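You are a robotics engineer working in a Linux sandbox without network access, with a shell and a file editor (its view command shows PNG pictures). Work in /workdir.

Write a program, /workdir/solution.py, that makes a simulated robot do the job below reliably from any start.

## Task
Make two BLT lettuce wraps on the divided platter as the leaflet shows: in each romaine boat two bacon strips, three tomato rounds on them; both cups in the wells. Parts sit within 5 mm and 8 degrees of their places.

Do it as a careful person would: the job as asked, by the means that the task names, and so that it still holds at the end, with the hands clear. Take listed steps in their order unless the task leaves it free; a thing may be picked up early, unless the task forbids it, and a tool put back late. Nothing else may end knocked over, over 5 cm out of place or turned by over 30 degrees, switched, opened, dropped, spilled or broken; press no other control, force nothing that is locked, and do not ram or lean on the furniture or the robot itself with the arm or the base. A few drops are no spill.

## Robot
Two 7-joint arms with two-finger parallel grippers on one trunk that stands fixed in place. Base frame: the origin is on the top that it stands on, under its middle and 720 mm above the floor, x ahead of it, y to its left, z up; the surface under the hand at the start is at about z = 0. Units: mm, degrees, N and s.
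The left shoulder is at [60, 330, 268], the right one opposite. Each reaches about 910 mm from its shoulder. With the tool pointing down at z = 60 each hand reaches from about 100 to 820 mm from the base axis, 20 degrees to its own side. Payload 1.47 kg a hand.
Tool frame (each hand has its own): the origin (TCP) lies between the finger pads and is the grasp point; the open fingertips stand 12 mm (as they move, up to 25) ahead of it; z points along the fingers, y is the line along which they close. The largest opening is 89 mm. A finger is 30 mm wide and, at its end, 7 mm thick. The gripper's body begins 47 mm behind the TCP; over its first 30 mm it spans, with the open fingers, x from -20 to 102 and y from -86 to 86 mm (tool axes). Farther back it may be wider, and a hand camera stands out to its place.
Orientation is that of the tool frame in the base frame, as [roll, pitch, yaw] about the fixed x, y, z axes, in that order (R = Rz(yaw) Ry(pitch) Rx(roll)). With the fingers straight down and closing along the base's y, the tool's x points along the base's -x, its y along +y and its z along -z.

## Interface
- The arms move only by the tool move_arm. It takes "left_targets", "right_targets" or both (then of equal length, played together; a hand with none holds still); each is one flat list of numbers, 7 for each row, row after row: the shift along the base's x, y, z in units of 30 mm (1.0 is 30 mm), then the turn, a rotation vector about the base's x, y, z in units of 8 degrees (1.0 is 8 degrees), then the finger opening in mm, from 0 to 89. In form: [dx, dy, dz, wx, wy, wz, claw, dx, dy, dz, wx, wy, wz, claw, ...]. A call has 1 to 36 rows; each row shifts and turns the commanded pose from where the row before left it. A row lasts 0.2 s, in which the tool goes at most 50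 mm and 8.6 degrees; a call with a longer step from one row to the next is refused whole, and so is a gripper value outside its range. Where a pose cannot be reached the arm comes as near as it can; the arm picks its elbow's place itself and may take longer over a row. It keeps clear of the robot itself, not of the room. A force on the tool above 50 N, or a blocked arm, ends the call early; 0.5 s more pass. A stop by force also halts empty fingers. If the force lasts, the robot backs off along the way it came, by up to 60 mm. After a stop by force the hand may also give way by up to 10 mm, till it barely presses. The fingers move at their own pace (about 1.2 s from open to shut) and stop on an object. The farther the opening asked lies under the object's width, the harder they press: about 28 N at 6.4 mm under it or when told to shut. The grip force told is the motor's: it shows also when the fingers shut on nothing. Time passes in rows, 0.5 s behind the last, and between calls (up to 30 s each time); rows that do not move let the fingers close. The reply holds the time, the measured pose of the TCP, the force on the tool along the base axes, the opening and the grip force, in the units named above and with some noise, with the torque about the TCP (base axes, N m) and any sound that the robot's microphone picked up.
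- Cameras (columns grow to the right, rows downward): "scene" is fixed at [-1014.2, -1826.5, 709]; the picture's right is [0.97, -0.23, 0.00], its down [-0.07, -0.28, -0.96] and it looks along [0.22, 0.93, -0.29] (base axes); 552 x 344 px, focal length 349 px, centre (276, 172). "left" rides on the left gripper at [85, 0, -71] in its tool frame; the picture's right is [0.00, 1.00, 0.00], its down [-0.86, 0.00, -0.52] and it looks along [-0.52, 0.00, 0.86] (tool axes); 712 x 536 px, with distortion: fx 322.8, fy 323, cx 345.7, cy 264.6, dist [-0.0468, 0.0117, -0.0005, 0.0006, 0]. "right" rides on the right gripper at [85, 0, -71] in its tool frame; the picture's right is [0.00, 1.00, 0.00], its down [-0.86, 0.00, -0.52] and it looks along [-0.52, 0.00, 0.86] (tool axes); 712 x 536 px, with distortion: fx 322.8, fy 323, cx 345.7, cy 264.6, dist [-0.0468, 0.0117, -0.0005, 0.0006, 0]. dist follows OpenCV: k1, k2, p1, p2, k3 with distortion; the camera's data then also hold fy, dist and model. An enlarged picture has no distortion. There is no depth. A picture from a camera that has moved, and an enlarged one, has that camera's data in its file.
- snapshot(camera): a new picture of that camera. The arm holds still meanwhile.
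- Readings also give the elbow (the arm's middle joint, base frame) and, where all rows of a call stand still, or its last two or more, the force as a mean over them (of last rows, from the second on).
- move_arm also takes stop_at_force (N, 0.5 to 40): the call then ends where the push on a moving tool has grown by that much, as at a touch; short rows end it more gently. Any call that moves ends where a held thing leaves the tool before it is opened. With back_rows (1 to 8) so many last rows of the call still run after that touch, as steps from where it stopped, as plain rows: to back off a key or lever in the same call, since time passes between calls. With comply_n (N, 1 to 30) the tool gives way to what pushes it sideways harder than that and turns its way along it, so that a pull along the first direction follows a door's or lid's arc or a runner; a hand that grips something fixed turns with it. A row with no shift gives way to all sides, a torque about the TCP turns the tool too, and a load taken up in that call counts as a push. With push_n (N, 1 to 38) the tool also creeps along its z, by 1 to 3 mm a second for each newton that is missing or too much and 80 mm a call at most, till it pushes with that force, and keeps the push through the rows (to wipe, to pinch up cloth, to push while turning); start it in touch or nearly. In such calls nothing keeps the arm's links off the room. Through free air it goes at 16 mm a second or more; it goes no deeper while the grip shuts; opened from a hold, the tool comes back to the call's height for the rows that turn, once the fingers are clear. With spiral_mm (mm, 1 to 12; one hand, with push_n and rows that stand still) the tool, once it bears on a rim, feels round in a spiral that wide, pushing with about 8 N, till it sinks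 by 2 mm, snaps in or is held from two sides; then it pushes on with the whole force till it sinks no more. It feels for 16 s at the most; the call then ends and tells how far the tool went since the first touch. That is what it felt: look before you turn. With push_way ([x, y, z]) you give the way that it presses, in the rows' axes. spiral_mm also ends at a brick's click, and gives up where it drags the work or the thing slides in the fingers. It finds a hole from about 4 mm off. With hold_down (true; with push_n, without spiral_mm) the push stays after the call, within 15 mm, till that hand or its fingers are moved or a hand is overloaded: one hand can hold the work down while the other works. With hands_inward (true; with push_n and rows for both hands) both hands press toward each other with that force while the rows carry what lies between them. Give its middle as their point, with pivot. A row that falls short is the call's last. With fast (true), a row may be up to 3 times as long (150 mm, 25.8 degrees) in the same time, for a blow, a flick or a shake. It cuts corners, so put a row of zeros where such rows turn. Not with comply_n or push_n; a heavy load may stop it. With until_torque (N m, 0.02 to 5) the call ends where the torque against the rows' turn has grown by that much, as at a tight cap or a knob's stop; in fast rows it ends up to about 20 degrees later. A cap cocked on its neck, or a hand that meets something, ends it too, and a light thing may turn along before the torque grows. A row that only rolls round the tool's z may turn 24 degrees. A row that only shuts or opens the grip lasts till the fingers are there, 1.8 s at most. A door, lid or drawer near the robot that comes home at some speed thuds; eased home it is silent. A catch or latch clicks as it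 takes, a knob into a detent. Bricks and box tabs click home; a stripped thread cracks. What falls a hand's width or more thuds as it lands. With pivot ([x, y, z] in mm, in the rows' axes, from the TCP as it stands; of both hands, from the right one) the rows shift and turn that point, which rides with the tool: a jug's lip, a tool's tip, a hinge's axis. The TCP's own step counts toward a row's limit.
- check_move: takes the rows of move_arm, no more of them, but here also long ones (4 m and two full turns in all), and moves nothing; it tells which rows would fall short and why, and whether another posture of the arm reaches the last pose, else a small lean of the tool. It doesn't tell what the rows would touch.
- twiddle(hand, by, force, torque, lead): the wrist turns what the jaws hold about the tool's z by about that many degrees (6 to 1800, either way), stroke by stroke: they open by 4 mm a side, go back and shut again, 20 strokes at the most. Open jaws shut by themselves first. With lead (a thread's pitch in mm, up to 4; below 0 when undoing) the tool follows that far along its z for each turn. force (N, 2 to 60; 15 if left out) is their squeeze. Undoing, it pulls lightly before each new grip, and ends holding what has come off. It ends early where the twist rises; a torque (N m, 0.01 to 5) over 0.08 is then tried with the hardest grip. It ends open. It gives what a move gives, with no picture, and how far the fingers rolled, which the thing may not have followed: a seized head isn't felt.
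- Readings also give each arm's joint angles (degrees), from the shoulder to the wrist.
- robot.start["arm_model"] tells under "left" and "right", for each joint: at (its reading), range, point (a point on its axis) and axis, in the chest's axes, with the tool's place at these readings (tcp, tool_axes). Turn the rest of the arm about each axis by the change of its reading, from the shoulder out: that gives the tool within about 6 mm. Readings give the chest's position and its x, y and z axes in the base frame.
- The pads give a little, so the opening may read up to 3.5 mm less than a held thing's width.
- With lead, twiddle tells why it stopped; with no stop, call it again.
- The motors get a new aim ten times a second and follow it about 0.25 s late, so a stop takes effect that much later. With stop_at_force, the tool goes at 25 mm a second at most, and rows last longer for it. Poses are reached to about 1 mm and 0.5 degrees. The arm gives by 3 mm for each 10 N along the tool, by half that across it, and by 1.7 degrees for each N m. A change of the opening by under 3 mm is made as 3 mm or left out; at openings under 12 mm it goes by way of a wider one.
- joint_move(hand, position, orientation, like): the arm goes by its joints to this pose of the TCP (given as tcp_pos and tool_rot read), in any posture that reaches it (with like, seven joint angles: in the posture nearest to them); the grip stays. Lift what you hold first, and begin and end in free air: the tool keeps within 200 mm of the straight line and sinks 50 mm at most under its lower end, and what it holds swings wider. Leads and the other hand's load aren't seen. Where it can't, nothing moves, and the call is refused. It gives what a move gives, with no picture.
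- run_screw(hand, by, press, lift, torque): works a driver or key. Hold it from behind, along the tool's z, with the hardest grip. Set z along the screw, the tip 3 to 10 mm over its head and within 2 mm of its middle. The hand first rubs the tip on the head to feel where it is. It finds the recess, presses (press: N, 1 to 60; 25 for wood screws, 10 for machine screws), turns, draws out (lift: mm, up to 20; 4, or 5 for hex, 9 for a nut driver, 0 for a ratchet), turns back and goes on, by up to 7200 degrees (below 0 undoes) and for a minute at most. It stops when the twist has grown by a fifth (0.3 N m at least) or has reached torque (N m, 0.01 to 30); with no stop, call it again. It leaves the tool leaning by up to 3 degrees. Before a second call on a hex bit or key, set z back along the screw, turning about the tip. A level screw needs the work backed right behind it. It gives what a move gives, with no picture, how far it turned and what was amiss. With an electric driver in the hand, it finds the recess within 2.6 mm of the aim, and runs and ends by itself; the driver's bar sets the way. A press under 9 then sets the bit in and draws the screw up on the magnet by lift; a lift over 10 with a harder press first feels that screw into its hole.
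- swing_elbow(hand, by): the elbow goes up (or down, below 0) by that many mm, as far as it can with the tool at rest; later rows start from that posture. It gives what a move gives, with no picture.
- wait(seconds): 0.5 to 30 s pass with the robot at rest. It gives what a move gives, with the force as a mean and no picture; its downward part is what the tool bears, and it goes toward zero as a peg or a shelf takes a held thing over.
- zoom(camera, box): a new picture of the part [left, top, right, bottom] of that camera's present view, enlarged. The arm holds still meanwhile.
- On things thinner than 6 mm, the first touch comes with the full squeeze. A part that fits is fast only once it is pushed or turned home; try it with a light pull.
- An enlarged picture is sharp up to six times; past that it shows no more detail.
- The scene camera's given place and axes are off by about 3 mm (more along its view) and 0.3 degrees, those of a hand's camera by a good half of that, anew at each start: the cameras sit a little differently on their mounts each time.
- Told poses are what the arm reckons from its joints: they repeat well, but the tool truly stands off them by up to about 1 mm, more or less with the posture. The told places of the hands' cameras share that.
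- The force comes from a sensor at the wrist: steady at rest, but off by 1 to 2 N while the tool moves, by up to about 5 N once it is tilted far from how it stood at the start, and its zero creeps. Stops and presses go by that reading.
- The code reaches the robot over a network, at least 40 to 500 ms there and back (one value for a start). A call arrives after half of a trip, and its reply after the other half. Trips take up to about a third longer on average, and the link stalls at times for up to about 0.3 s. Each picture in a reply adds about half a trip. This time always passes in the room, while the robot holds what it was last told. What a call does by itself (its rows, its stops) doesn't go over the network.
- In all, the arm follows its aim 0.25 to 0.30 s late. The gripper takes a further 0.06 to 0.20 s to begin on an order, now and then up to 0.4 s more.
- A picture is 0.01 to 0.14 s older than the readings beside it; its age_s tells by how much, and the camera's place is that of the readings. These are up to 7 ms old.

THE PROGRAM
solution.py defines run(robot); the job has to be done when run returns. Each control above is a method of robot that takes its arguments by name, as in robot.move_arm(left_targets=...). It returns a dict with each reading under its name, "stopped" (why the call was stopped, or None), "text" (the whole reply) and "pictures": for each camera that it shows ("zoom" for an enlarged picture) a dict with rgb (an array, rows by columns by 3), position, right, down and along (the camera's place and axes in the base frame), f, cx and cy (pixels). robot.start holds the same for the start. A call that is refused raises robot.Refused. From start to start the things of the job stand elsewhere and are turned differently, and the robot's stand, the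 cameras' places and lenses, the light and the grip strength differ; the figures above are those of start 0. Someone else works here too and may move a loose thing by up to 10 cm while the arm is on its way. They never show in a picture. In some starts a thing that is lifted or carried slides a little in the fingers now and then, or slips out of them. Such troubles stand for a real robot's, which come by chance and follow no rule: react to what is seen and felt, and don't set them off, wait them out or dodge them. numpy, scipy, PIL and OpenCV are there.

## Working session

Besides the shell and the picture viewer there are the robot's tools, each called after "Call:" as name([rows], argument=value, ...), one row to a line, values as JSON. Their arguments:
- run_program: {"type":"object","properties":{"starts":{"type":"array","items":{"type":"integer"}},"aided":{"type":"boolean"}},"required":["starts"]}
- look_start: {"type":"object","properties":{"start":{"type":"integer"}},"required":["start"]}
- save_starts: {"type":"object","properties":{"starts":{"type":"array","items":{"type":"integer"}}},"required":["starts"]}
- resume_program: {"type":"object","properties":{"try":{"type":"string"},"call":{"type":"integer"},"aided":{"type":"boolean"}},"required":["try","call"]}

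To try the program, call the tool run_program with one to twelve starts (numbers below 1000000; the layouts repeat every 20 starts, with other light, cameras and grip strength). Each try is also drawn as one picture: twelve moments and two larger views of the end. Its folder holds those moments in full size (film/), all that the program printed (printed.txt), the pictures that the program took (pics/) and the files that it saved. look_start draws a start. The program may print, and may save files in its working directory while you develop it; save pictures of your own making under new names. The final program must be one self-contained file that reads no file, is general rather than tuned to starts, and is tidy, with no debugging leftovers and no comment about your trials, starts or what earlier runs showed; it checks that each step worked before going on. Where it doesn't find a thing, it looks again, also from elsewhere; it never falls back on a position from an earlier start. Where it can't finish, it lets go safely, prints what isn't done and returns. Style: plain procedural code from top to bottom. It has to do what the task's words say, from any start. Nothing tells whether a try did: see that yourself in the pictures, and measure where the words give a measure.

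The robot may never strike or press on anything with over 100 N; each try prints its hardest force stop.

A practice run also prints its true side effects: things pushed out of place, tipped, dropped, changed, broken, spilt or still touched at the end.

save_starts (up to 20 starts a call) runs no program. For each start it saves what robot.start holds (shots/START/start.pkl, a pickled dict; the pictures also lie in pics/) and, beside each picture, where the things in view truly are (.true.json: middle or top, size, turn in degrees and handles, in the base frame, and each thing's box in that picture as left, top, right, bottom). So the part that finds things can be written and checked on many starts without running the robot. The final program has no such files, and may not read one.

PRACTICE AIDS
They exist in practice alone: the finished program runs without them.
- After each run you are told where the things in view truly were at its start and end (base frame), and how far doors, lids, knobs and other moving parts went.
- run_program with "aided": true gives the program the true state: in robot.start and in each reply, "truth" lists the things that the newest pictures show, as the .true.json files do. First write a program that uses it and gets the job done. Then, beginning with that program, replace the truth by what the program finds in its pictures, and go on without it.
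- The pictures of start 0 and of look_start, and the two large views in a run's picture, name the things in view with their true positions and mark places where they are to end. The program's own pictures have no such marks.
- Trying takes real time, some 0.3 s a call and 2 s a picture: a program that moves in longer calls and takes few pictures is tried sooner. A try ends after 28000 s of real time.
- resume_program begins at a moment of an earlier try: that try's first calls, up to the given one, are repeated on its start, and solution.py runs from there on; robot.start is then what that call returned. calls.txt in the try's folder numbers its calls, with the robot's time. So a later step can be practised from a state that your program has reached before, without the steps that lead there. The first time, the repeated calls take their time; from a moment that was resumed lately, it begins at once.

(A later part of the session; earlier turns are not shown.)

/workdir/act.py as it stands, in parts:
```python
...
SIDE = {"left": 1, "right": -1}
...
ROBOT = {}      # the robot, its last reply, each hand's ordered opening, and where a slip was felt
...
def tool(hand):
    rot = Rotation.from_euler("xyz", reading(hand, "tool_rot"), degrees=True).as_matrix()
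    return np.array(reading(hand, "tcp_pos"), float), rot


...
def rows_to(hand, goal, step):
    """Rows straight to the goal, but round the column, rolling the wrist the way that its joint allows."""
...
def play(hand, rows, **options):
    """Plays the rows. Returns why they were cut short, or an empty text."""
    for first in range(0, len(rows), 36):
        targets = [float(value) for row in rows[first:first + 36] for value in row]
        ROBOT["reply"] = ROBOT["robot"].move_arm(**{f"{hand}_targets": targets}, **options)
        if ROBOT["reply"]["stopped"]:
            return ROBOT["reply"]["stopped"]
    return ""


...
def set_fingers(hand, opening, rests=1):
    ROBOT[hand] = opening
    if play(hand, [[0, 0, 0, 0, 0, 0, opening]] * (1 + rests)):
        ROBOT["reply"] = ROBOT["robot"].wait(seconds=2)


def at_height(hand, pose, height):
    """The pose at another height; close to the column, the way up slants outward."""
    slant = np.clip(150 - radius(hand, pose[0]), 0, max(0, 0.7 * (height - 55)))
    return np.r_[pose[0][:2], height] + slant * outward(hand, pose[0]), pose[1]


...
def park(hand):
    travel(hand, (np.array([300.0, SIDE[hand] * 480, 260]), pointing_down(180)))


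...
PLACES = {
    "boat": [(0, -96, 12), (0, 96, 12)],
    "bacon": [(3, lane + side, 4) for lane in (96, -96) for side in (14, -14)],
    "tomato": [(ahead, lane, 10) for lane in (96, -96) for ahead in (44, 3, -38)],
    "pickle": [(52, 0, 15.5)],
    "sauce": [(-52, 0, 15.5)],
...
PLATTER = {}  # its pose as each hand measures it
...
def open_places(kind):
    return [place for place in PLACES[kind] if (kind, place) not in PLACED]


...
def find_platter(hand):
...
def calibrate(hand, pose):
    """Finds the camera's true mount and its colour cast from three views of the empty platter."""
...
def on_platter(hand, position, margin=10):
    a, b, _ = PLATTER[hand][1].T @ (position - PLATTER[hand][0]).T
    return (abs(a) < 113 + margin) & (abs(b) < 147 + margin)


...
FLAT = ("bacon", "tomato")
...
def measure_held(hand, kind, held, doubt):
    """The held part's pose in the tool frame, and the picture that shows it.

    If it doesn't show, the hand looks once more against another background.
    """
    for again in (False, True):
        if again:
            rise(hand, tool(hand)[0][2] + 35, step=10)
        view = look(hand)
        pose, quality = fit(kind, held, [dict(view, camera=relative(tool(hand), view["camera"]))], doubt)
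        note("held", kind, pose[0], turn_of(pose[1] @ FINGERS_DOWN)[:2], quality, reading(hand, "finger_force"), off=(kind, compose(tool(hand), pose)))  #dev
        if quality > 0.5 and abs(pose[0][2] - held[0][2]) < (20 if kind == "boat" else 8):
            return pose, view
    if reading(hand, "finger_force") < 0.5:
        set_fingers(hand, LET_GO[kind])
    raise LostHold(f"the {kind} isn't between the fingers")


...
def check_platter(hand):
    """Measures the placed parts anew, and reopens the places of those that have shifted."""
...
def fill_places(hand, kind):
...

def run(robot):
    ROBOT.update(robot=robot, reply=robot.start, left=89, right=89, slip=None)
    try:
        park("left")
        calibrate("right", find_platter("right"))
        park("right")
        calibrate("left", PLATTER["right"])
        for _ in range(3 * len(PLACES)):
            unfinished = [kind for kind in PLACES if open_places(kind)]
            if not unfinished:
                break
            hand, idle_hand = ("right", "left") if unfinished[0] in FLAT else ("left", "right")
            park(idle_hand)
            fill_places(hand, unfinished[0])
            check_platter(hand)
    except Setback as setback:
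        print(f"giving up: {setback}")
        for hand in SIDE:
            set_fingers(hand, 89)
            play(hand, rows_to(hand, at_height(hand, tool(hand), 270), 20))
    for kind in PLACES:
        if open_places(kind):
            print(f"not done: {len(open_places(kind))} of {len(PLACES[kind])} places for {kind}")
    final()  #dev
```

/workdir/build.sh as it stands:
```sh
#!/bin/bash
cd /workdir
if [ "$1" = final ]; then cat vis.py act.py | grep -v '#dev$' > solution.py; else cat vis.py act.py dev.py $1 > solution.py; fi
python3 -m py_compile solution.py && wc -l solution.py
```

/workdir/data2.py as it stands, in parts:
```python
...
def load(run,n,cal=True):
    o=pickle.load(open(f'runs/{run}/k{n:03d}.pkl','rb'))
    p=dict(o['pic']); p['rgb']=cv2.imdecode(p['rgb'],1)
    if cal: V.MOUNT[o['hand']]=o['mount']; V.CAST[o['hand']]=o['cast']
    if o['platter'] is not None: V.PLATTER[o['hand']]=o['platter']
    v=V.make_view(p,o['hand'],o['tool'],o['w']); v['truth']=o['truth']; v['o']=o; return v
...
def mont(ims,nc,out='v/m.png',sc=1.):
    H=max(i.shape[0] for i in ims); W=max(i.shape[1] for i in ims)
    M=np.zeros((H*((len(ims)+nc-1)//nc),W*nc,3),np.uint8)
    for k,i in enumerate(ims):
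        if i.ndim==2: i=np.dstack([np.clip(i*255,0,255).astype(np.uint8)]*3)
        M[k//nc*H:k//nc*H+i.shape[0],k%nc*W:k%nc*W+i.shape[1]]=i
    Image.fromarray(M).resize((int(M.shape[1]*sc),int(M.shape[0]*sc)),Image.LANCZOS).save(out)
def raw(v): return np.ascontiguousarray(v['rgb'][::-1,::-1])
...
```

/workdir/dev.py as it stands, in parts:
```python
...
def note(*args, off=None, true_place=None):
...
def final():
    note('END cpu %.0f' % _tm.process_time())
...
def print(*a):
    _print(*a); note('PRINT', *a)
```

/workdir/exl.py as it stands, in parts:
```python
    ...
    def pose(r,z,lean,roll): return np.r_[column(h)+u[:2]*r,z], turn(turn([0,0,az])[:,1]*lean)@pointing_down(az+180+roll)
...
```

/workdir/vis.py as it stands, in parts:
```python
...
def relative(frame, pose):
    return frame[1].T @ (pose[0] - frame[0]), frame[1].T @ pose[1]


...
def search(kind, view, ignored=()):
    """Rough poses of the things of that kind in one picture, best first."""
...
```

```bash
cd /workdir && python3 - <<'E'
import glob,re
for f in sorted(glob.glob('runs/02[3-9]_*/log.txt')+glob.glob('runs/030_*/log.txt')+glob.glob('runs/046_*/log.txt')):
    L=open(f).read().split('\n')
    for i,l in enumerate(L):
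        if "isn't between" in l:
            j=i
            while j>0 and ' grip ' not in L[j] and 'PICK' not in L[j]: j-=1
            t0=float(L[j].split()[0]); sl=[x for x in L[j:i] if 'slip felt' in x]
            held=[x for x in L[j:i] if ' held ' in x]
            k=l.split('PRINT ')[1].split(':')[0]
            nxt=[x for x in L[i:i+40] if 'PICK' in x or 'placed' in x][:1]
            print(f[5:-8],k,len(held),[ '%.1fs %s'%(float(x.split()[0])-t0,re.sub(r'\.\d','',x.split('felt ')[1].split(']')[0])) for x in sl], '->', re.sub(r'\.\d+','',' '.join(nxt[0].split()[2:9])) if nxt else '')
E
```

```text
023_start12 tomato 3 [] -> PICK tomato [247 -380 12] h0 t3
023_start61 tomato 3 [] -> PICK tomato [259 -454 12] h-1 t0
023_start61 tomato 3 [] -> PICK tomato [269 -283 12] h-0 t3
023_start61 tomato 3 [] -> PICK tomato [193 -477 12] h-1 t4
023_start61 tomato 3 [] -> PICK tomato [244 -445 12] h-1 t4
023_start61 tomato 3 [] -> PICK tomato [244 -445 12] h-0 t4
023_start61 tomato 3 [] -> PICK tomato [243 -445 12] h-0 t3
023_start61 tomato 3 [] -> PICK tomato [158 -367 12] h-0 t16
023_start61 tomato 3 [] -> PICK tomato [158 -367 12] h-0 t16
023_start78 tomato 3 [] -> PICK tomato [259 -406 12] h0 t1
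023_start78 tomato 3 [] -> PICK tomato [270 -284 12] h-0 t3
023_start78 tomato 3 [] -> PICK tomato [175 -451 12] h0 t4
023_start78 tomato 3 [] -> PICK tomato [158 -377 12] h0 t15
023_start78 tomato 3 [] -> PICK tomato [156 -378 12] h-0 t14
023_start78 tomato 3 [] -> PICK tomato [155 -380 12] h1 t14
025_start102 tomato 3 [] -> PICK tomato [326 -308 12] h0 t3
025_start111 tomato 3 [] -> PICK tomato [306 -239 12] h0 t3
025_start115 tomato 3 [] -> PICK tomato [310 -298 12] h-0 t1
025_start117 tomato 3 [] -> PICK tomato [258 -341 12] h-0 t3
026_start121 pickle 3 ['2.1s [210 160 60', '7.0s [337 -49 88'] -> placed pickle (52, 0, 15) [0 0
026_start121 sauce 3 ['3.2s [264 261 87'] -> PICK sauce [264 260 23] h2 t3
026_start121 sauce 3 ['4.3s [250 128 88'] -> PICK sauce [257 178 23] h-0 t1
026_start128 tomato 3 [] -> PICK tomato [278 -386 12] h-0 t2
026_start129 boat 3 ['4.8s [312 206 93'] -> PICK boat [392 253 20] h-26 t1
026_start133 boat 3 ['1.7s [353 432 42'] -> PICK boat [300 418 20] h-164 t7
026_start136 sauce 3 ['5.2s [264 232 89'] -> PICK sauce [259 235 23] h0 t1
026_start137 tomato 4 [] -> placed tomato (-38, 96, 10) [-1 -1
027_start206 pickle 3 ['3.8s [290 -33 87'] -> PICK pickle [246 21 22] h0 t1
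027_start210 boat 3 [] -> PICK boat [337 118 20] h1 t6
027_start215 bacon 3 [] -> PICK bacon [429 -338 15] h88 t4
027_start215 bacon 3 [] -> PICK bacon [429 -338 15] h87 t4
027_start216 boat 3 ['5.4s [349 163 92'] -> PICK boat [399 218 20] h1 t5
027_start216 boat 3 [] -> PICK boat [333 -78 20] h0 t2
027_start216 boat 3 ['2.7s [436 351 47'] -> PICK boat [396 388 21] h136 t3
027_start216 pickle 3 ['6.0s [371 -33 89'] -> PICK pickle [322 26 22] h1 t16
027_start216 sauce 3 [] -> PICK sauce [256 229 23] h-0 t0
046_start224 boat 3 [] -> PICK boat [336 116 20] h0 t5
046_start233 tomato 3 ['1.0s [241 -477 41'] -> PICK tomato [240 -477 12] h0 t3
```

```bash
cd /workdir && cat data2.py | head -60
```

```text
import pickle,glob,numpy as np,cv2
from PIL import Image
import importlib.util,sys
def mod():
    src=open('vis.py').read()+open('act.py').read()
    import types
    m=types.ModuleType('S'); m.note=lambda *a,**k:None; m.keep=m.note; m.final=m.note
    exec(compile(src,'S','exec'),m.__dict__); return m
V=mod()
NAME={'romaine boat':'boat','crisp bacon strip':'bacon','roma tomato round':'tomato','pickle cup':'pickle','special sauce cup':'sauce','divided platter':'platter'}
def load(run,n,cal=True):
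    o=pickle.load(open(f'runs/{run}/k{n:03d}.pkl','rb'))
    p=dict(o['pic']); p['rgb']=cv2.imdecode(p['rgb'],1)
    if cal: V.MOUNT[o['hand']]=o['mount']; V.CAST[o['hand']]=o['cast']
    if o['platter'] is not None: V.PLATTER[o['hand']]=o['platter']
    v=V.make_view(p,o['hand'],o['tool'],o['w']); v['truth']=o['truth']; v['o']=o; return v
def things(v,kind): return [t for t in v['truth'] if NAME.get(t['name'])==kind]
def tpose(t): return np.array(t['centre'],float),V.turn([0,0,t['yaw']+90])
def mont(ims,nc,out='v/m.png',sc=1.):
    H=max(i.shape[0] for i in ims); W=max(i.shape[1] for i in ims)
    M=np.zeros((H*((len(ims)+nc-1)//nc),W*nc,3),np.uint8)
    for k,i in enumerate(ims):
        if i.ndim==2: i=np.dstack([np.clip(i*255,0,255).astype(np.uint8)]*3)
        M[k//nc*H:k//nc*H+i.shape[0],k%nc*W:k%nc*W+i.shape[1]]=i
    Image.fromarray(M).resize((int(M.shape[1]*sc),int(M.shape[0]*sc)),Image.LANCZOS).save(out)
def raw(v): return np.ascontiguousarray(v['rgb'][::-1,::-1])
def overlay(v,kind,pose,reach=3,crop=None,z=1,g=0.8):
    im=cv2.resize(((v['rgb']/255.)**g*255).astype(np.uint8),None,fx=z,fy=z,interpolation=cv2.INTER_CUBIC)
    P,_=V.outline(v,kind,pose,150); uv=V.project(v,P@pose[1].T+pose[0])
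    f=lambda u:tuple(int(round((a+.5)*z-.5)) for a in u)
    e=V.find_edges(v,kind,pose,reach,V.HALO[kind])
    for u,w in zip(e['uv'],e['weight']):
        if w>0: cv2.circle(im,f(u),2 if w>.5 else 1,(255,0,255),-1)
    for u in uv: cv2.circle(im,f(u),1,(0,255,255),-1)
    if crop:
        c=f((uv.min(0)+uv.max(0))/2); im=cv2.copyMakeBorder(im,999,999,999,999,0)[999+c[1]-crop:999+c[1]+crop,999+c[0]-crop:999+c[0]+crop]
    return np.ascontiguousarray(im[::-1,::-1])
V.column=lambda hand: np.array([60.,330*V.SIDE[hand]])
```

```bash
cd /workdir && grep -B5 "boat isn't between" runs/027_start210/log.txt | cut -c1-120; python3 - <<'E'
from data2 import *
ims=[raw(load('046_start224',n)) for n in (18,19,20)]
import re
n=int(re.search(r"#(\d+) PRINT boat: the boat isn't between",open('runs/027_start210/log.txt').read()).group(1))
ims+=[raw(load('027_start210',k)) for k in (n-2,n-1,n)]
mont(ims,3,sc=0.6)
E
```

```text
 101.3 #17 measured boat [399.2 405.9 20.4] h171 t10 0.88
 113.0 #17 grip boat 76.50 78.10 3.60
 113.0 #18 held boat [-55.5 1.3 16.4] [-11.0 3.7] 0.83 3.60
 121.1 #19 held boat [-56.0 1.2 17.2] [-11.0 9.4] 0.35 3.00
 123.2 #20 held boat [-56.0 1.1 14.2] [-10.8 8.8] 0.39 2.30
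 123.2 #20 PRINT boat: the boat isn't between the fingers
```

View /workdir/v/m.png

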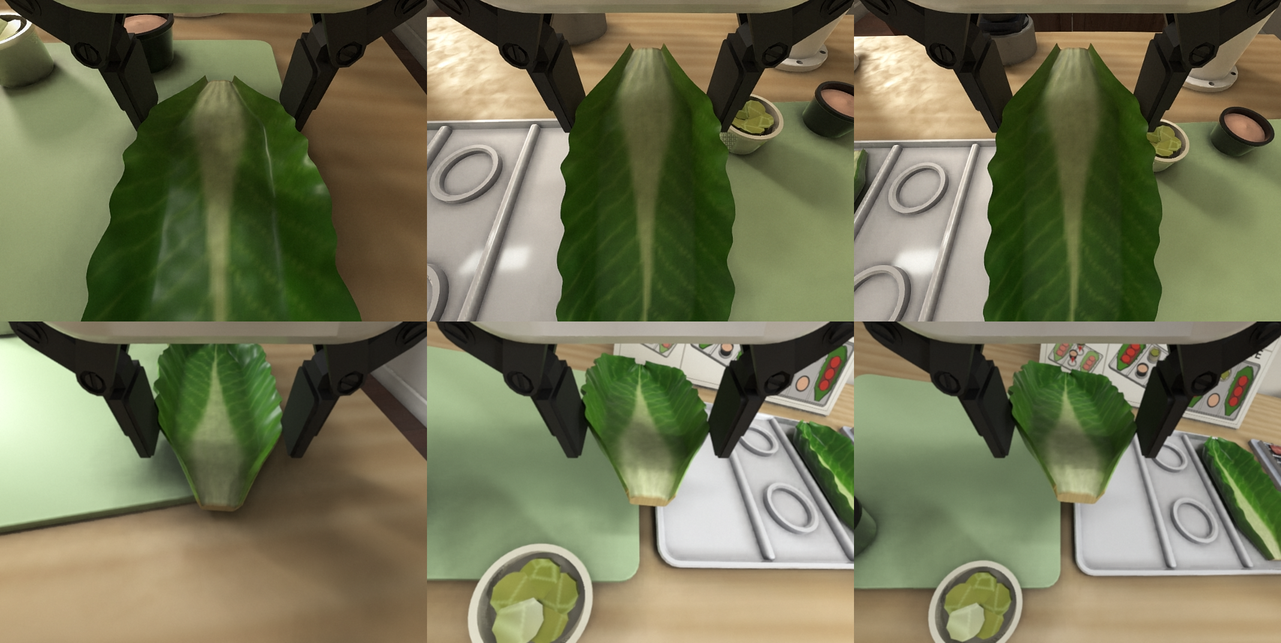

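```bash
cd /workdir && python3 - <<'E'
s=open('act.py').read()
old=s[s.index('def run(robot):'):]
new='''def make_wraps():
    """Does what is left of the job; the left hand serves the boats and cups, the right one the fillings."""
    if len(PLATTER) < 2:
        park("left")
        calibrate("right", find_platter("right"))
        park("right")
        calibrate("left", PLATTER["right"])
    for _ in range(3 * len(PLACES)):
        unfinished = [kind for kind in PLACES if open_places(kind)]
        if not unfinished:
            return
        hand, idle_hand = ("right", "left") if unfinished[0] in FLAT else ("left", "right")
        park(idle_hand)
        fill_places(hand, unfinished[0])
        check_platter(hand)


def run(robot):
    ROBOT.update(robot=robot, reply=robot.start, left=89, right=89, slip=None)
    for _ in range(2):
        try:
            make_wraps()
            break
        except Setback as setback:
            print(f"breaking off: {setback}")
            for hand in SIDE:
                set_fingers(hand, 89)
                play(hand, rows_to(hand, at_height(hand, tool(hand), 270), 20))
    for kind in PLACES:
        if open_places(kind):
            print(f"not done: {len(open_places(kind))} of {len(PLACES[kind])} places for {kind}")
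    final()  #dev
'''
s=s.replace(old,new)
s=s.replace('''        ROBOT["reply"] = ROBOT["robot"].move_arm(**{f"{hand}_targets": targets}, **options)
        if ROBOT''','''        try:
            ROBOT["reply"] = ROBOT["robot"].move_arm(**{f"{hand}_targets": targets}, **options)
        except ROBOT["robot"].Refused as refusal:
            return f"the move was refused: {refusal}"
        if ROBOT''')
s=s.replace('''f"the {kind} isn't between the fingers"''','''f"the {kind} has slipped"''')
open('act.py','w').write(s)
open('inj.py','w').write('''

import random as _random
_INJ = dict(at=None, gone=0, rng=None, n=0)
_pick_up, _play, _let_go = pick_up, play, let_go
def pick_up(hand, kind, pose, *a):
    _INJ['at'] = None
    held = _pick_up(hand, kind, pose, *a)
    if _INJ['rng'] is None: _INJ['rng'] = _random.Random(float(pose[0][0]))
    p = {'boat': .4, 'bacon': .6, 'tomato': .45, 'pickle': .0, 'sauce': .0}[kind]
    far = {'boat': 150, 'bacon': 200, 'tomato': 200}.get(kind, 100)
    if _INJ['rng'].random() < p and _INJ['n'] < 7:
        _INJ.update(kind=kind, at=_INJ['rng'].uniform(0, far), gone=0)
    return held
def let_go(hand, kind):
    _INJ['at'] = None
    _let_go(hand, kind)
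def play(hand, rows, **options):
    if _INJ['at'] is not None and not options:
        pos = tool(hand)[0].copy()
        for i, row in enumerate(rows):
            pos += 30 * np.array(row[:3])
            if on_platter(hand, pos, 40): _INJ['gone'] += 30 * np.linalg.norm(row[:3])
            if _INJ['gone'] > _INJ['at']:
                _INJ['at'] = None; _INJ['n'] += 1
                opening = ROBOT[hand]
                _play(hand, rows[:i] + [[*(np.array(row[:6]) * _INJ['rng'].random()), opening]])
                _play(hand, [[0] * 6 + [min(89, opening + (12 if _INJ['kind'] == 'boat' else 5))]] * 2)
                _play(hand, [[0] * 6 + [opening]])
                note('INJECT', _INJ['kind'], relative(PLATTER[hand], tool(hand))[0])
                return 'the held thing left the tool'
    return _play(hand, rows, **options)
''')
E
./build.sh inj.py
```

```text
1233 solution.py
```

Call:
run_program(starts=[243,245,247,250,252,253,256,259], aided=true)

```text
start 243: the program ran to its end; ended at 408 s after 192 calls; force stops 0; side effects: none; picture: runs/047_start243/film.png
truly, at the start (base frame, mm): romaine boat middle [360.0, 418.0, 19.0], turned 74.0 degrees; crisp bacon strip middle [377.0, -295.0, 18.0], turned 0.0 degrees; crisp bacon strip middle [439.0, -295.0, 18.0], turned 0.0 degrees; roma tomato round middle [319.0, -271.0, 12.0], turned 171.0 degrees; roma tomato round middle [317.0, -401.0, 12.0], turned -90.0 degrees; romaine boat middle [384.0, 235.0, 21.0], turned -90.0 degrees; crisp bacon strip middle [377.0, -435.0, 18.0], turned 0.0 degrees; crisp bacon strip middle [439.0, -435.0, 18.0], turned 0.0 degrees; roma tomato round middle [317.0, -473.0, 12.0], turned -90.0 degrees; roma tomato round middle [241.0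, -452.0, 12.0], turned -41.0 degrees; special sauce cup middle [251.0, 297.0, 25.0], turned -90.0 degrees; pickle cup middle [224.0, 176.0, 25.0], turned 149.0 degrees; lettuce wrap leaflet middle [605.0, -50.0, 133.0], turned -90.0 degrees; divided platter middle [335.0, -50.0, 7.0], turned -90.0 degrees; green prep board middle [353.0, 263.0, 4.0], turned -90.0 degrees; bacon rack board middle [345.0, -365.0, 8.0], turned -90.0 degrees
truly, at the end (base frame, mm): romaine boat middle [331.0, 45.0, 25.0], turned -92.0 degrees; crisp bacon strip middle [377.0, -295.0, 18.0], turned 0.0 degrees; crisp bacon strip middle [439.0, -295.0, 18.0], turned 0.0 degrees; roma tomato round middle [319.0, -271.0, 12.0], turned 171.0 degrees; roma tomato round middle [248.0, -317.0, 12.0], turned 71.0 degrees; roma tomato round middle [317.0, -401.0, 12.0], turned -90.0 degrees; romaine boat middle [334.0, 45.0, 19.0], turned -92.0 degrees; crisp bacon strip middle [377.0, -435.0, 18.0], turned 0.0 degrees; crisp bacon strip middle [439.0, -435.0, 18.0], turned 0.0 degrees; roma tomato round middle [317.0, -473.0, 12.0], turned -90.0 degrees; roma tomato round middle [219.0, -239.0, 12.0], turned 159.0 degrees; roma tomato round middle [241.0, -452.0, 12.0], turned -41.0 degrees; special sauce cup middle [251.0, 297.0, 25.0], turned -90.0 degrees; pickle cup middle [224.0, 176.0, 25.0], turned 149.0 degrees; lettuce wrap leaflet middle [605.0, -50.0, 133.0], turned -90.0 degrees; bacon rack board middle [345.0, -365.0, 8.0], turned -90.0 degrees
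boat: the boat has slipped
boat: the boat isn't where it was seen
boat: the boat has slipped
breaking off: no more boat is to be seen
breaking off: no more boat is to be seen
not done: 1 of 2 places for boat
not done: 4 of 4 places for bacon
not done: 6 of 6 places for tomato
not done: 1 of 1 places for pickle
not done: 1 of 1 places for sauce

start 245: the program ran to its end; ended at 2160 s after 1307 calls; force stops 0; side effects: none; picture: runs/047_start245/film.png
truly, at the start (base frame, mm): romaine boat middle [411.0, 424.0, 20.0], turned 178.0 degrees; crisp bacon strip middle [377.0, -295.0, 18.0], turned 0.0 degrees; crisp bacon strip middle [439.0, -295.0, 18.0], turned 0.0 degrees; roma tomato round middle [317.0, -257.0, 12.0], turned -90.0 degrees; roma tomato round middle [317.0, -329.0, 12.0], turned -90.0 degrees; roma tomato round middle [318.0, -471.0, 12.0], turned -163.0 degrees; romaine boat middle [382.0, 237.0, 21.0], turned -90.0 degrees; crisp bacon strip middle [377.0, -435.0, 18.0], turned 0.0 degrees; crisp bacon strip middle [439.0, -435.0, 18.0], turned 0.0 degrees; roma tomato round middle [251.0, -435.0, 12.0], turned 76.0 degrees; roma tomato round middle [227.0, -238.0, 12.0], turned -107.0 degrees; roma tomato round middle [256.0, -305.0, 12.0], turned -148.0 degrees; pickle cup middle [208.0, 178.0, 23.0], turned -156.0 degrees; divided platter middle [335.0, -50.0, 7.0], turned -90.0 degrees; lettuce wrap leaflet middle [604.0, -86.0, 133.0], turned -91.0 degrees; green prep board middle [350.0, 265.0, 4.0], turned -90.0 degrees
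truly, at the end (base frame, mm): romaine boat middle [334.0, 46.0, 19.0], turned -90.0 degrees; crisp bacon strip middle [337.0, 62.0, 11.0], turned -90.0 degrees; crisp bacon strip middle [337.0, 32.0, 11.0], turned 90.0 degrees; roma tomato round middle [335.0, -148.0, 21.0], turned -57.0 degrees; roma tomato round middle [339.0, -142.0, 28.0], turned -66.0 degrees; roma tomato round middle [382.0, -146.0, 19.0], turned 155.0 degrees; romaine boat middle [334.0, -150.0, 19.0], turned -91.0 degrees; crisp bacon strip middle [335.0, -164.0, 11.0], turned -88.0 degrees; crisp bacon strip middle [321.0, -146.0, 14.0], turned -91.0 degrees; roma tomato round middle [380.0, 47.0, 17.0], turned 77.0 degrees; roma tomato round middle [336.0, 46.0, 17.0], turned -56.0 degrees; roma tomato round middle [295.0, 47.0, 17.0], turned -149.0 degrees; special sauce cup middle [248.0, 298.0, 25.0], turned -90.0 degrees; pickle cup middle [208.0, 178.0, 23.0], turned -156.0 degrees; lettuce wrap leaflet middle [604.0, -86.0, 133.0], turned -91.0 degrees; divided platter middle [335.0, -50.0, 7.0], turned -90.0 degrees
bacon: the bacon has slipped
bacon: the bacon has slipped
bacon: something is in the way over the bacon
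bacon: a finger met the bacon or its neighbour
bacon: the fingers have no proper hold on the bacon
bacon: something is in the way over the bacon
bacon: a finger met the bacon or its neighbour
bacon: a finger met the bacon or its neighbour
bacon: the fingers have no proper hold on the bacon
bacon: the fingers have no proper hold on the bacon
breaking off: too many setbacks with the bacon
bacon: a finger met the bacon or its neighbour
bacon: the bacon has slipped
bacon: the fingers have no proper hold on the bacon
bacon: the bacon has slipped
bacon: the fingers have no proper hold on the bacon
bacon: a finger met the bacon or its neighbour
a bacon has left its place
a bacon has left its place
tomato: the tomato has slipped
tomato: the tomato has slipped
tomato: the tomato has slipped
tomato: the tomato has slipped
breaking off: no more tomato is to be seen
not done: 1 of 6 places for tomato
not done: 1 of 1 places for pickle
not done: 1 of 1 places for sauce

start 247: the program ran to its end; ended at 443 s after 282 calls; force stops 0; side effects: none; picture: runs/047_start247/film.png
truly, at the start (base frame, mm): romaine boat middle [382.0, 459.0, 21.0], turned -90.0 degrees; crisp bacon strip middle [377.0, -195.0, 18.0], turned 0.0 degrees; crisp bacon strip middle [439.0, -195.0, 18.0], turned 0.0 degrees; roma tomato round middle [237.0, -372.0, 12.0], turned 99.0 degrees; roma tomato round middle [319.0, -247.0, 12.0], turned -90.0 degrees; roma tomato round middle [317.0, -301.0, 12.0], turned -90.0 degrees; romaine boat middle [382.0, 337.0, 21.0], turned -90.0 degrees; crisp bacon strip middle [377.0, -335.0, 18.0], turned 0.0 degrees; crisp bacon strip middle [439.0, -335.0, 18.0], turned 0.0 degrees; roma tomato round middle [317.0, -373.0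, 12.0], turned -90.0 degrees; roma tomato round middle [226.0, -174.0, 12.0], turned 162.0 degrees; roma tomato round middle [248.0, -307.0, 12.0], turned -139.0 degrees; special sauce cup middle [248.0, 398.0, 25.0], turned -90.0 degrees; pickle cup middle [248.0, 273.0, 25.0], turned -90.0 degrees; lettuce wrap leaflet middle [599.0, -16.0, 133.0], turned -89.0 degrees; divided platter middle [335.0, 50.0, 7.0], turned -90.0 degrees
truly, at the end (base frame, mm): romaine boat middle [336.0, -47.0, 19.0], turned -90.0 degrees; crisp bacon strip middle [377.0, -195.0, 18.0], turned 0.0 degrees; crisp bacon strip middle [439.0, -195.0, 18.0], turned 0.0 degrees; roma tomato round middle [237.0, -372.0, 12.0], turned 99.0 degrees; roma tomato round middle [319.0, -247.0, 12.0], turned -90.0 degrees; roma tomato round middle [317.0, -301.0, 12.0], turned -90.0 degrees; romaine boat middle [348.0, 212.0, 25.0], turned -88.0 degrees; crisp bacon strip middle [377.0, -335.0, 18.0], turned 0.0 degrees; crisp bacon strip middle [439.0, -335.0, 18.0], turned 0.0 degrees; roma tomato round middle [317.0, -373.0, 12.0], turned -90.0 degrees; roma tomato round middle [226.0, -174.0, 12.0], turned 162.0 degrees; roma tomato round middle [248.0, -307.0, 12.0], turned -139.0 degrees; special sauce cup middle [248.0, 398.0, 25.0], turned -90.0 degrees; pickle cup middle [248.0, 273.0, 25.0], turned -90.0 degrees; green prep board middle [350.0, 365.0, 4.0], turned -90.0 degrees; divided platter middle [335.0, 50.0, 7.0], turned -90.0 degrees
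boat: the boat has slipped
boat: a finger met the boat or its neighbour
boat: a finger met the boat or its neighbour
boat: a finger met the boat or its neighbour
boat: a finger met the boat or its neighbour
boat: a finger met the boat or its neighbour
boat: a finger met the boat or its neighbour
boat: a finger met the boat or its neighbour
boat: a finger met the boat or its neighbour
breaking off: too many setbacks with the boat
boat: a finger met the boat or its neighbour
boat: a finger met the boat or its neighbour
boat: a finger met the boat or its neighbour
boat: a finger met the boat or its neighbour
boat: a finger met the boat or its neighbour
boat: a finger met the boat or its neighbour
boat: a finger met the boat or its neighbour
boat: a finger met the boat or its neighbour
boat: a finger met the boat or its neighbour
breaking off: too many setbacks with the boat
not done: 1 of 2 places for boat
not done: 4 of 4 places for bacon
not done: 6 of 6 places for tomato
not done: 1 of 1 places for pickle
not done: 1 of 1 places for sauce

start 250: the program ran to its end; ended at 1144 s after 747 calls; force stops 0; side effects: none; picture: runs/047_start250/film.png
truly, at the start (base frame, mm): romaine boat middle [398.0, 406.0, 20.0], turned 80.0 degrees; crisp bacon strip middle [370.0, -331.0, 18.0], turned -6.0 degrees; crisp bacon strip middle [431.0, -337.0, 18.0], turned -6.0 degrees; roma tomato round middle [314.0, -286.0, 12.0], turned -96.0 degrees; roma tomato round middle [307.0, -358.0, 12.0], turned -96.0 degrees; roma tomato round middle [299.0, -430.0, 12.0], turned -96.0 degrees; romaine boat middle [380.0, 230.0, 21.0], turned -89.0 degrees; crisp bacon strip middle [355.0, -470.0, 18.0], turned -6.0 degrees; crisp bacon strip middle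 [416.0, -477.0, 18.0], turned -6.0 degrees; roma tomato round middle [219.0, -477.0, 12.0], turned -167.0 degrees; roma tomato round middle [244.0, -406.0, 12.0], turned -82.0 degrees; special sauce cup middle [245.0, 289.0, 25.0], turned -89.0 degrees; pickle cup middle [202.0, 168.0, 22.0], turned -143.0 degrees; green prep board middle [347.0, 258.0, 4.0], turned -89.0 degrees; lettuce wrap leaflet middle [609.0, -57.0, 133.0], turned -92.0 degrees; divided platter middle [335.0, -50.0, 7.0], turned -90.0 degrees
truly, at the end (base frame, mm): romaine boat middle [333.0, 47.0, 19.0], turned -90.0 degrees; crisp bacon strip middle [337.0, -237.0, 2.0], turned 86.0 degrees; crisp bacon strip middle [336.0, 62.0, 11.0], turned -90.0 degrees; roma tomato round middle [314.0, -286.0, 12.0], turned -96.0 degrees; roma tomato round middle [307.0, -358.0, 12.0], turned -96.0 degrees; roma tomato round middle [299.0, -430.0, 12.0], turned -96.0 degrees; romaine boat middle [335.0, -147.0, 19.0], turned -90.0 degrees; crisp bacon strip middle [337.0, 32.0, 11.0], turned -90.0 degrees; crisp bacon strip middle [338.0, -131.0, 11.0], turned -90.0 degrees; roma tomato round middle [219.0, -477.0, 12.0], turned -167.0 degrees; roma tomato round middle [244.0, -298.0, 12.0], turned -117.0 degrees; roma tomato round middle [244.0, -406.0, 12.0], turned -82.0 degrees; special sauce cup middle [245.0, 289.0, 25.0], turned -89.0 degrees; pickle cup middle [202.0, 168.0, 22.0], turned -143.0 degrees; bacon rack board middle [330.0, -397.0, 8.0], turned -96.0 degrees; divided platter middle [335.0, -50.0, 7.0], turned -90.0 degrees
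boat: the boat has slipped
bacon: the bacon has slipped
bacon: the bacon isn't where it was seen
bacon: the fingers have no proper hold on the bacon
bacon: a finger met the bacon or its neighbour
bacon: the fingers have no proper hold on the bacon
bacon: the fingers have no proper hold on the bacon
bacon: the fingers have no proper hold on the bacon
bacon: the bacon has slipped
bacon: a finger met the bacon or its neighbour
breaking off: too many setbacks with the bacon
bacon: a finger met the bacon or its neighbour
bacon: a finger met the bacon or its neighbour
bacon: a finger met the bacon or its neighbour
bacon: a finger met the bacon or its neighbour
bacon: the fingers have no proper hold on the bacon
bacon: a finger met the bacon or its neighbour
bacon: a finger met the bacon or its neighbour
bacon: a finger met the bacon or its neighbour
bacon: a finger met the bacon or its neighbour
breaking off: too many setbacks with the bacon
not done: 1 of 4 places for bacon
not done: 6 of 6 places for tomato
not done: 1 of 1 places for pickle
not done: 1 of 1 places for sauce

start 252: the program ran to its end; ended at 2053 s after 1232 calls; force stops 0; side effects: none; picture: runs/047_start252/film.png
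truly, at the start (base frame, mm): romaine boat middle [397.0, 374.0, 21.0], turned 92.0 degrees; crisp bacon strip middle [385.0, -331.0, 18.0], turned -9.0 degrees; crisp bacon strip middle [446.0, -341.0, 18.0], turned -9.0 degrees; roma tomato round middle [328.0, -265.0, 12.0], turned 3.0 degrees; roma tomato round middle [320.0, -355.0, 12.0], turned -99.0 degrees; roma tomato round middle [304.0, -478.0, 12.0], turned 146.0 degrees; romaine boat middle [441.0, 264.0, 21.0], turned -89.0 degrees; crisp bacon strip middle [362.0, -469.0, 18.0], turned -9.0 degrees; crisp bacon strip middle [423.0, -479.0, 18.0], turned -9.0 degrees; roma tomato round middle [227.0, -443.0, 12.0], turned -143.0 degrees; roma tomato round middle [259.0, -308.0, 12.0], turned -99.0 degrees; roma tomato round middle [247.0, -379.0, 12.0], turned -99.0 degrees; special sauce cup middle [248.0, 298.0, 25.0], turned -90.0 degrees; pickle cup middle [248.0, 173.0, 25.0], turned -90.0 degrees; green prep board middle [350.0, 265.0, 4.0], turned -90.0 degrees; divided platter middle [335.0, -50.0, 7.0], turned -90.0 degrees
truly, at the end (base frame, mm): romaine boat middle [334.0, 45.0, 19.0], turned -90.0 degrees; crisp bacon strip middle [336.0, 60.0, 11.0], turned -89.0 degrees; crisp bacon strip middle [336.0, 31.0, 11.0], turned 91.0 degrees; roma tomato round middle [296.0, -148.0, 17.0], turned 10.0 degrees; roma tomato round middle [378.0, 46.0, 17.0], turned -151.0 degrees; roma tomato round middle [336.0, 47.0, 17.0], turned 146.0 degrees; romaine boat middle [332.0, -137.0, 19.0], turned -90.0 degrees; crisp bacon strip middle [333.0, -122.0, 11.0], turned -90.0 degrees; crisp bacon strip middle [331.0, -119.0, 16.0], turned -90.0 degrees; roma tomato round middle [294.0,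 46.0, 17.0], turned -136.0 degrees; roma tomato round middle [376.0, -142.0, 18.0], turned -124.0 degrees; roma tomato round middle [335.0, -143.0, 18.0], turned -54.0 degrees; pickle cup middle [248.0, 173.0, 25.0], turned -90.0 degrees; divided platter middle [335.0, -50.0, 7.0], turned -90.0 degrees; lettuce wrap leaflet middle [615.0, -56.0, 133.0], turned -89.0 degrees; bacon rack board middle [342.0, -395.0, 8.0], turned -99.0 degrees
boat: the boat has slipped
bacon: the bacon has slipped
bacon: the bacon has slipped
bacon: the bacon has slipped
bacon: the bacon has slipped
a boat has left its place
a bacon has left its place
a bacon has left its place
tomato: the tomato has slipped
tomato: the tomato has slipped
tomato: the tomato isn't where it was seen
tomato: the tomato has slipped
tomato: the tomato doesn't sit in its place
a boat has left its place
a tomato has left its place
a tomato has left its place
a tomato has left its place
a boat has left its place
a tomato has left its place
a tomato has left its place
a tomato has left its place
a boat has left its place
a tomato has left its place
a tomato has left its place
a tomato has left its place
a boat has left its place
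a tomato has left its place
a tomato has left its place
a tomato has left its place
a boat has left its place
a tomato has left its place
a tomato has left its place
a tomato has left its place
a boat has left its place
a tomato has left its place
a tomato has left its place
not done: 1 of 2 places for boat
not done: 2 of 6 places for tomato
not done: 1 of 1 places for pickle
not done: 1 of 1 places for sauce

start 253: the program ran to its end; ended at 1066 s after 816 calls; force stops 0; side effects: none; picture: runs/047_start253/film.png
truly, at the start (base frame, mm): romaine boat middle [301.0, 417.0, 20.0], turned 104.0 degrees; crisp bacon strip middle [365.0, -300.0, 18.0], turned 0.0 degrees; crisp bacon strip middle [427.0, -300.0, 18.0], turned 0.0 degrees; roma tomato round middle [305.0, -262.0, 12.0], turned -90.0 degrees; roma tomato round middle [305.0, -334.0, 12.0], turned -90.0 degrees; roma tomato round middle [241.0, -478.0, 12.0], turned 31.0 degrees; romaine boat middle [386.0, 240.0, 21.0], turned -91.0 degrees; crisp bacon strip middle [365.0, -440.0, 18.0], turned 0.0 degrees; crisp bacon strip middle [427.0, -440.0, 18.0], turned 0.0 degrees; roma tomato round middle [305.0, -478.0, 12.0], turned -90.0 degrees; roma tomato round middle [303.0, -412.0, 12.0], turned 166.0 degrees; roma tomato round middle [207.0, -315.0, 12.0], turned -46.0 degrees; special sauce cup middle [253.0, 302.0, 25.0], turned -91.0 degrees; pickle cup middle [236.0, 201.0, 25.0], turned 127.0 degrees; lettuce wrap leaflet middle [600.0, -139.0, 133.0], turned -91.0 degrees; divided platter middle [335.0, -50.0, 7.0], turned -90.0 degrees
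truly, at the end (base frame, mm): romaine boat middle [335.0, 44.0, 19.0], turned -88.0 degrees; crisp bacon strip middle [337.0, 59.0, 11.0], turned -89.0 degrees; crisp bacon strip middle [338.0, 31.0, 11.0], turned 90.0 degrees; roma tomato round middle [380.0, 46.0, 17.0], turned -20.0 degrees; roma tomato round middle [381.0, -147.0, 17.0], turned -127.0 degrees; roma tomato round middle [296.0, -146.0, 17.0], turned 9.0 degrees; romaine boat middle [335.0, -147.0, 19.0], turned -94.0 degrees; crisp bacon strip middle [340.0, -132.0, 11.0], turned 86.0 degrees; crisp bacon strip middle [337.0, -160.0, 11.0], turned -93.0 degrees; roma tomato round middle [338.0, 45.0, 17.0], turned -120.0 degrees; roma tomato round middle [338.0, -144.0, 17.0], turned 159.0 degrees; roma tomato round middle [296.0, 45.0, 17.0], turned -25.0 degrees; special sauce cup middle [284.0, -51.0, 23.0], turned -108.0 degrees; pickle cup middle [386.0, -50.0, 23.0], turned 121.0 degrees; divided platter middle [335.0, -50.0, 7.0], turned -90.0 degrees; lettuce wrap leaflet middle [600.0, -139.0, 133.0], turned -91.0 degrees
bacon: the bacon has slipped
bacon: the bacon has slipped
bacon: the fingers have no proper hold on the bacon
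bacon: the bacon has slipped
tomato: the tomato has slipped
tomato: the tomato has slipped
tomato: the tomato has slipped
tomato: the tomato has slipped
pickle: the pickle has slipped
pickle: the pickle has slipped
pickle: the pickle has slipped
pickle: the pickle has slipped
pickle: the pickle has slipped

start 256: the program ran to its end; ended at 580 s after 401 calls; force stops 0; side effects: none; picture: runs/047_start256/film.png
truly, at the start (base frame, mm): romaine boat middle [396.0, 391.0, 21.0], turned 46.0 degrees; crisp bacon strip middle [377.0, -295.0, 18.0], turned 0.0 degrees; crisp bacon strip middle [439.0, -295.0, 18.0], turned 0.0 degrees; roma tomato round middle [288.0, -267.0, 12.0], turned 174.0 degrees; roma tomato round middle [317.0, -329.0, 12.0], turned -90.0 degrees; roma tomato round middle [317.0, -401.0, 12.0], turned -90.0 degrees; romaine boat middle [423.0, 220.0, 21.0], turned -89.0 degrees; crisp bacon strip middle [377.0, -435.0, 18.0], turned 0.0 degrees; crisp bacon strip middle [439.0, -435.0, 18.0], turned 0.0 degrees; roma tomato round middle [283.0, -477.0, 12.0], turned 24.0 degrees; roma tomato round middle [221.0, -298.0, 12.0], turned 172.0 degrees; roma tomato round middle [251.0, -387.0, 12.0], turned -45.0 degrees; special sauce cup middle [248.0, 298.0, 25.0], turned -90.0 degrees; pickle cup middle [221.0, 153.0, 25.0], turned -93.0 degrees; green prep board middle [350.0, 265.0, 4.0], turned -90.0 degrees; divided platter middle [335.0, -50.0, 7.0], turned -90.0 degrees
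truly, at the end (base frame, mm): romaine boat middle [335.0, 46.0, 19.0], turned -90.0 degrees; crisp bacon strip middle [338.0, 61.0, 11.0], turned -91.0 degrees; crisp bacon strip middle [339.0, 31.0, 11.0], turned -91.0 degrees; roma tomato round middle [288.0, -267.0, 12.0], turned 174.0 degrees; roma tomato round middle [317.0, -329.0, 12.0], turned -90.0 degrees; roma tomato round middle [308.0, -430.0, 12.0], turned -90.0 degrees; romaine boat middle [342.0, -139.0, 19.0], turned -91.0 degrees; crisp bacon strip middle [369.0, -217.0, 8.0], turned -84.0 degrees; crisp bacon strip middle [338.0, -131.0, 11.0], turned -90.0 degrees; roma tomato round middle [283.0, -477.0, 12.0], turned 24.0 degrees; roma tomato round middle [221.0, -298.0, 12.0], turned 172.0 degrees; roma tomato round middle [251.0, -387.0, 12.0], turned -45.0 degrees; special sauce cup middle [248.0, 298.0, 25.0], turned -90.0 degrees; pickle cup middle [221.0, 153.0, 25.0], turned -93.0 degrees; bacon rack board middle [345.0, -365.0, 8.0], turned -90.0 degrees; divided platter middle [335.0, -50.0, 7.0], turned -90.0 degrees
bacon: the bacon has slipped
bacon: something is in the way over the bacon
bacon: something is in the way over the bacon
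bacon: the fingers have no proper hold on the bacon
bacon: something is in the way over the bacon
bacon: something is in the way over the bacon
bacon: something is in the way over the bacon
bacon: something is in the way over the bacon
bacon: a finger met the bacon or its neighbour
breaking off: too many setbacks with the bacon
bacon: a finger met the bacon or its neighbour
bacon: a finger met the bacon or its neighbour
bacon: a finger met the bacon or its neighbour
bacon: a finger met the bacon or its neighbour
bacon: a finger met the bacon or its neighbour
bacon: a finger met the bacon or its neighbour
bacon: a finger met the bacon or its neighbour
bacon: a finger met the bacon or its neighbour
bacon: a finger met the bacon or its neighbour
breaking off: too many setbacks with the bacon
not done: 1 of 4 places for bacon
not done: 6 of 6 places for tomato
not done: 1 of 1 places for pickle
not done: 1 of 1 places for sauce

start 259: the program ran to its end; ended at 462 s after 304 calls; force stops 0; side effects: none; picture: runs/047_start259/film.png
truly, at the start (base frame, mm): romaine boat middle [285.0, 367.0, 20.0], turned -36.0 degrees; crisp bacon strip middle [364.0, -354.0, 18.0], turned -1.0 degrees; crisp bacon strip middle [426.0, -355.0, 18.0], turned -1.0 degrees; roma tomato round middle [288.0, -321.0, 12.0], turned -84.0 degrees; roma tomato round middle [281.0, -397.0, 12.0], turned -66.0 degrees; roma tomato round middle [303.0, -459.0, 12.0], turned -91.0 degrees; romaine boat middle [382.0, 187.0, 21.0], turned -90.0 degrees; crisp bacon strip middle [362.0, -494.0, 18.0], turned -1.0 degrees; crisp bacon strip middle [424.0, -495.0, 18.0], turned -1.0 degrees; roma tomato round middle [206.0, -524.0, 12.0], turned 162.0 degrees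; special sauce cup middle [228.0, 210.0, 25.0], turned 10.0 degrees; pickle cup middle [218.0, 89.0, 25.0], turned 1.0 degrees; green prep board middle [350.0, 215.0, 4.0], turned -90.0 degrees; lettuce wrap leaflet middle [610.0, -58.0, 133.0], turned -92.0 degrees; divided platter middle [335.0, -100.0, 7.0], turned -90.0 degrees; bacon rack board middle [331.0, -423.0, 8.0], turned -91.0 degrees
truly, at the end (base frame, mm): romaine boat middle [341.0, 260.0, 21.0], turned -38.0 degrees; crisp bacon strip middle [364.0, -354.0, 18.0], turned -1.0 degrees; crisp bacon strip middle [426.0, -355.0, 18.0], turned -1.0 degrees; roma tomato round middle [288.0, -321.0, 12.0], turned -84.0 degrees; roma tomato round middle [281.0, -397.0, 12.0], turned -66.0 degrees; roma tomato round middle [303.0, -459.0, 12.0], turned -91.0 degrees; romaine boat middle [335.0, -195.0, 19.0], turned -90.0 degrees; crisp bacon strip middle [362.0, -494.0, 18.0], turned -1.0 degrees; crisp bacon strip middle [424.0, -495.0, 18.0], turned -1.0 degrees; roma tomato round middle [206.0, -524.0, 12.0], turned 162.0 degrees; roma tomato round middle [208.0, -312.0, 12.0], turned 20.0 degrees; roma tomato round middle [213.0, -455.0, 12.0], turned -37.0 degrees; special sauce cup middle [226.0, 208.0, 25.0], turned 9.0 degrees; pickle cup middle [218.0, 89.0, 25.0], turned 1.0 degrees; bacon rack board middle [331.0, -423.0, 8.0], turned -91.0 degrees; green prep board middle [350.0, 215.0, 4.0], turned -90.0 degrees
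boat: a finger met the boat or its neighbour
boat: a finger met the boat or its neighbour
boat: a finger met the boat or its neighbour
boat: a finger met the boat or its neighbour
boat: a finger met the boat or its neighbour
boat: a finger met the boat or its neighbour
boat: a finger met the boat or its neighbour
boat: a finger met the boat or its neighbour
boat: a finger met the boat or its neighbour
breaking off: too many setbacks with the boat
boat: a finger met the boat or its neighbour
boat: a finger met the boat or its neighbour
boat: a finger met the boat or its neighbour
boat: a finger met the boat or its neighbour
boat: a finger met the boat or its neighbour
boat: a finger met the boat or its neighbour
boat: a finger met the boat or its neighbour
boat: a finger met the boat or its neighbour
boat: a finger met the boat or its neighbour
breaking off: too many setbacks with the boat
not done: 1 of 2 places for boat
not done: 4 of 4 places for bacon
not done: 6 of 6 places for tomato
not done: 1 of 1 places for pickle
not done: 1 of 1 places for sauce
```

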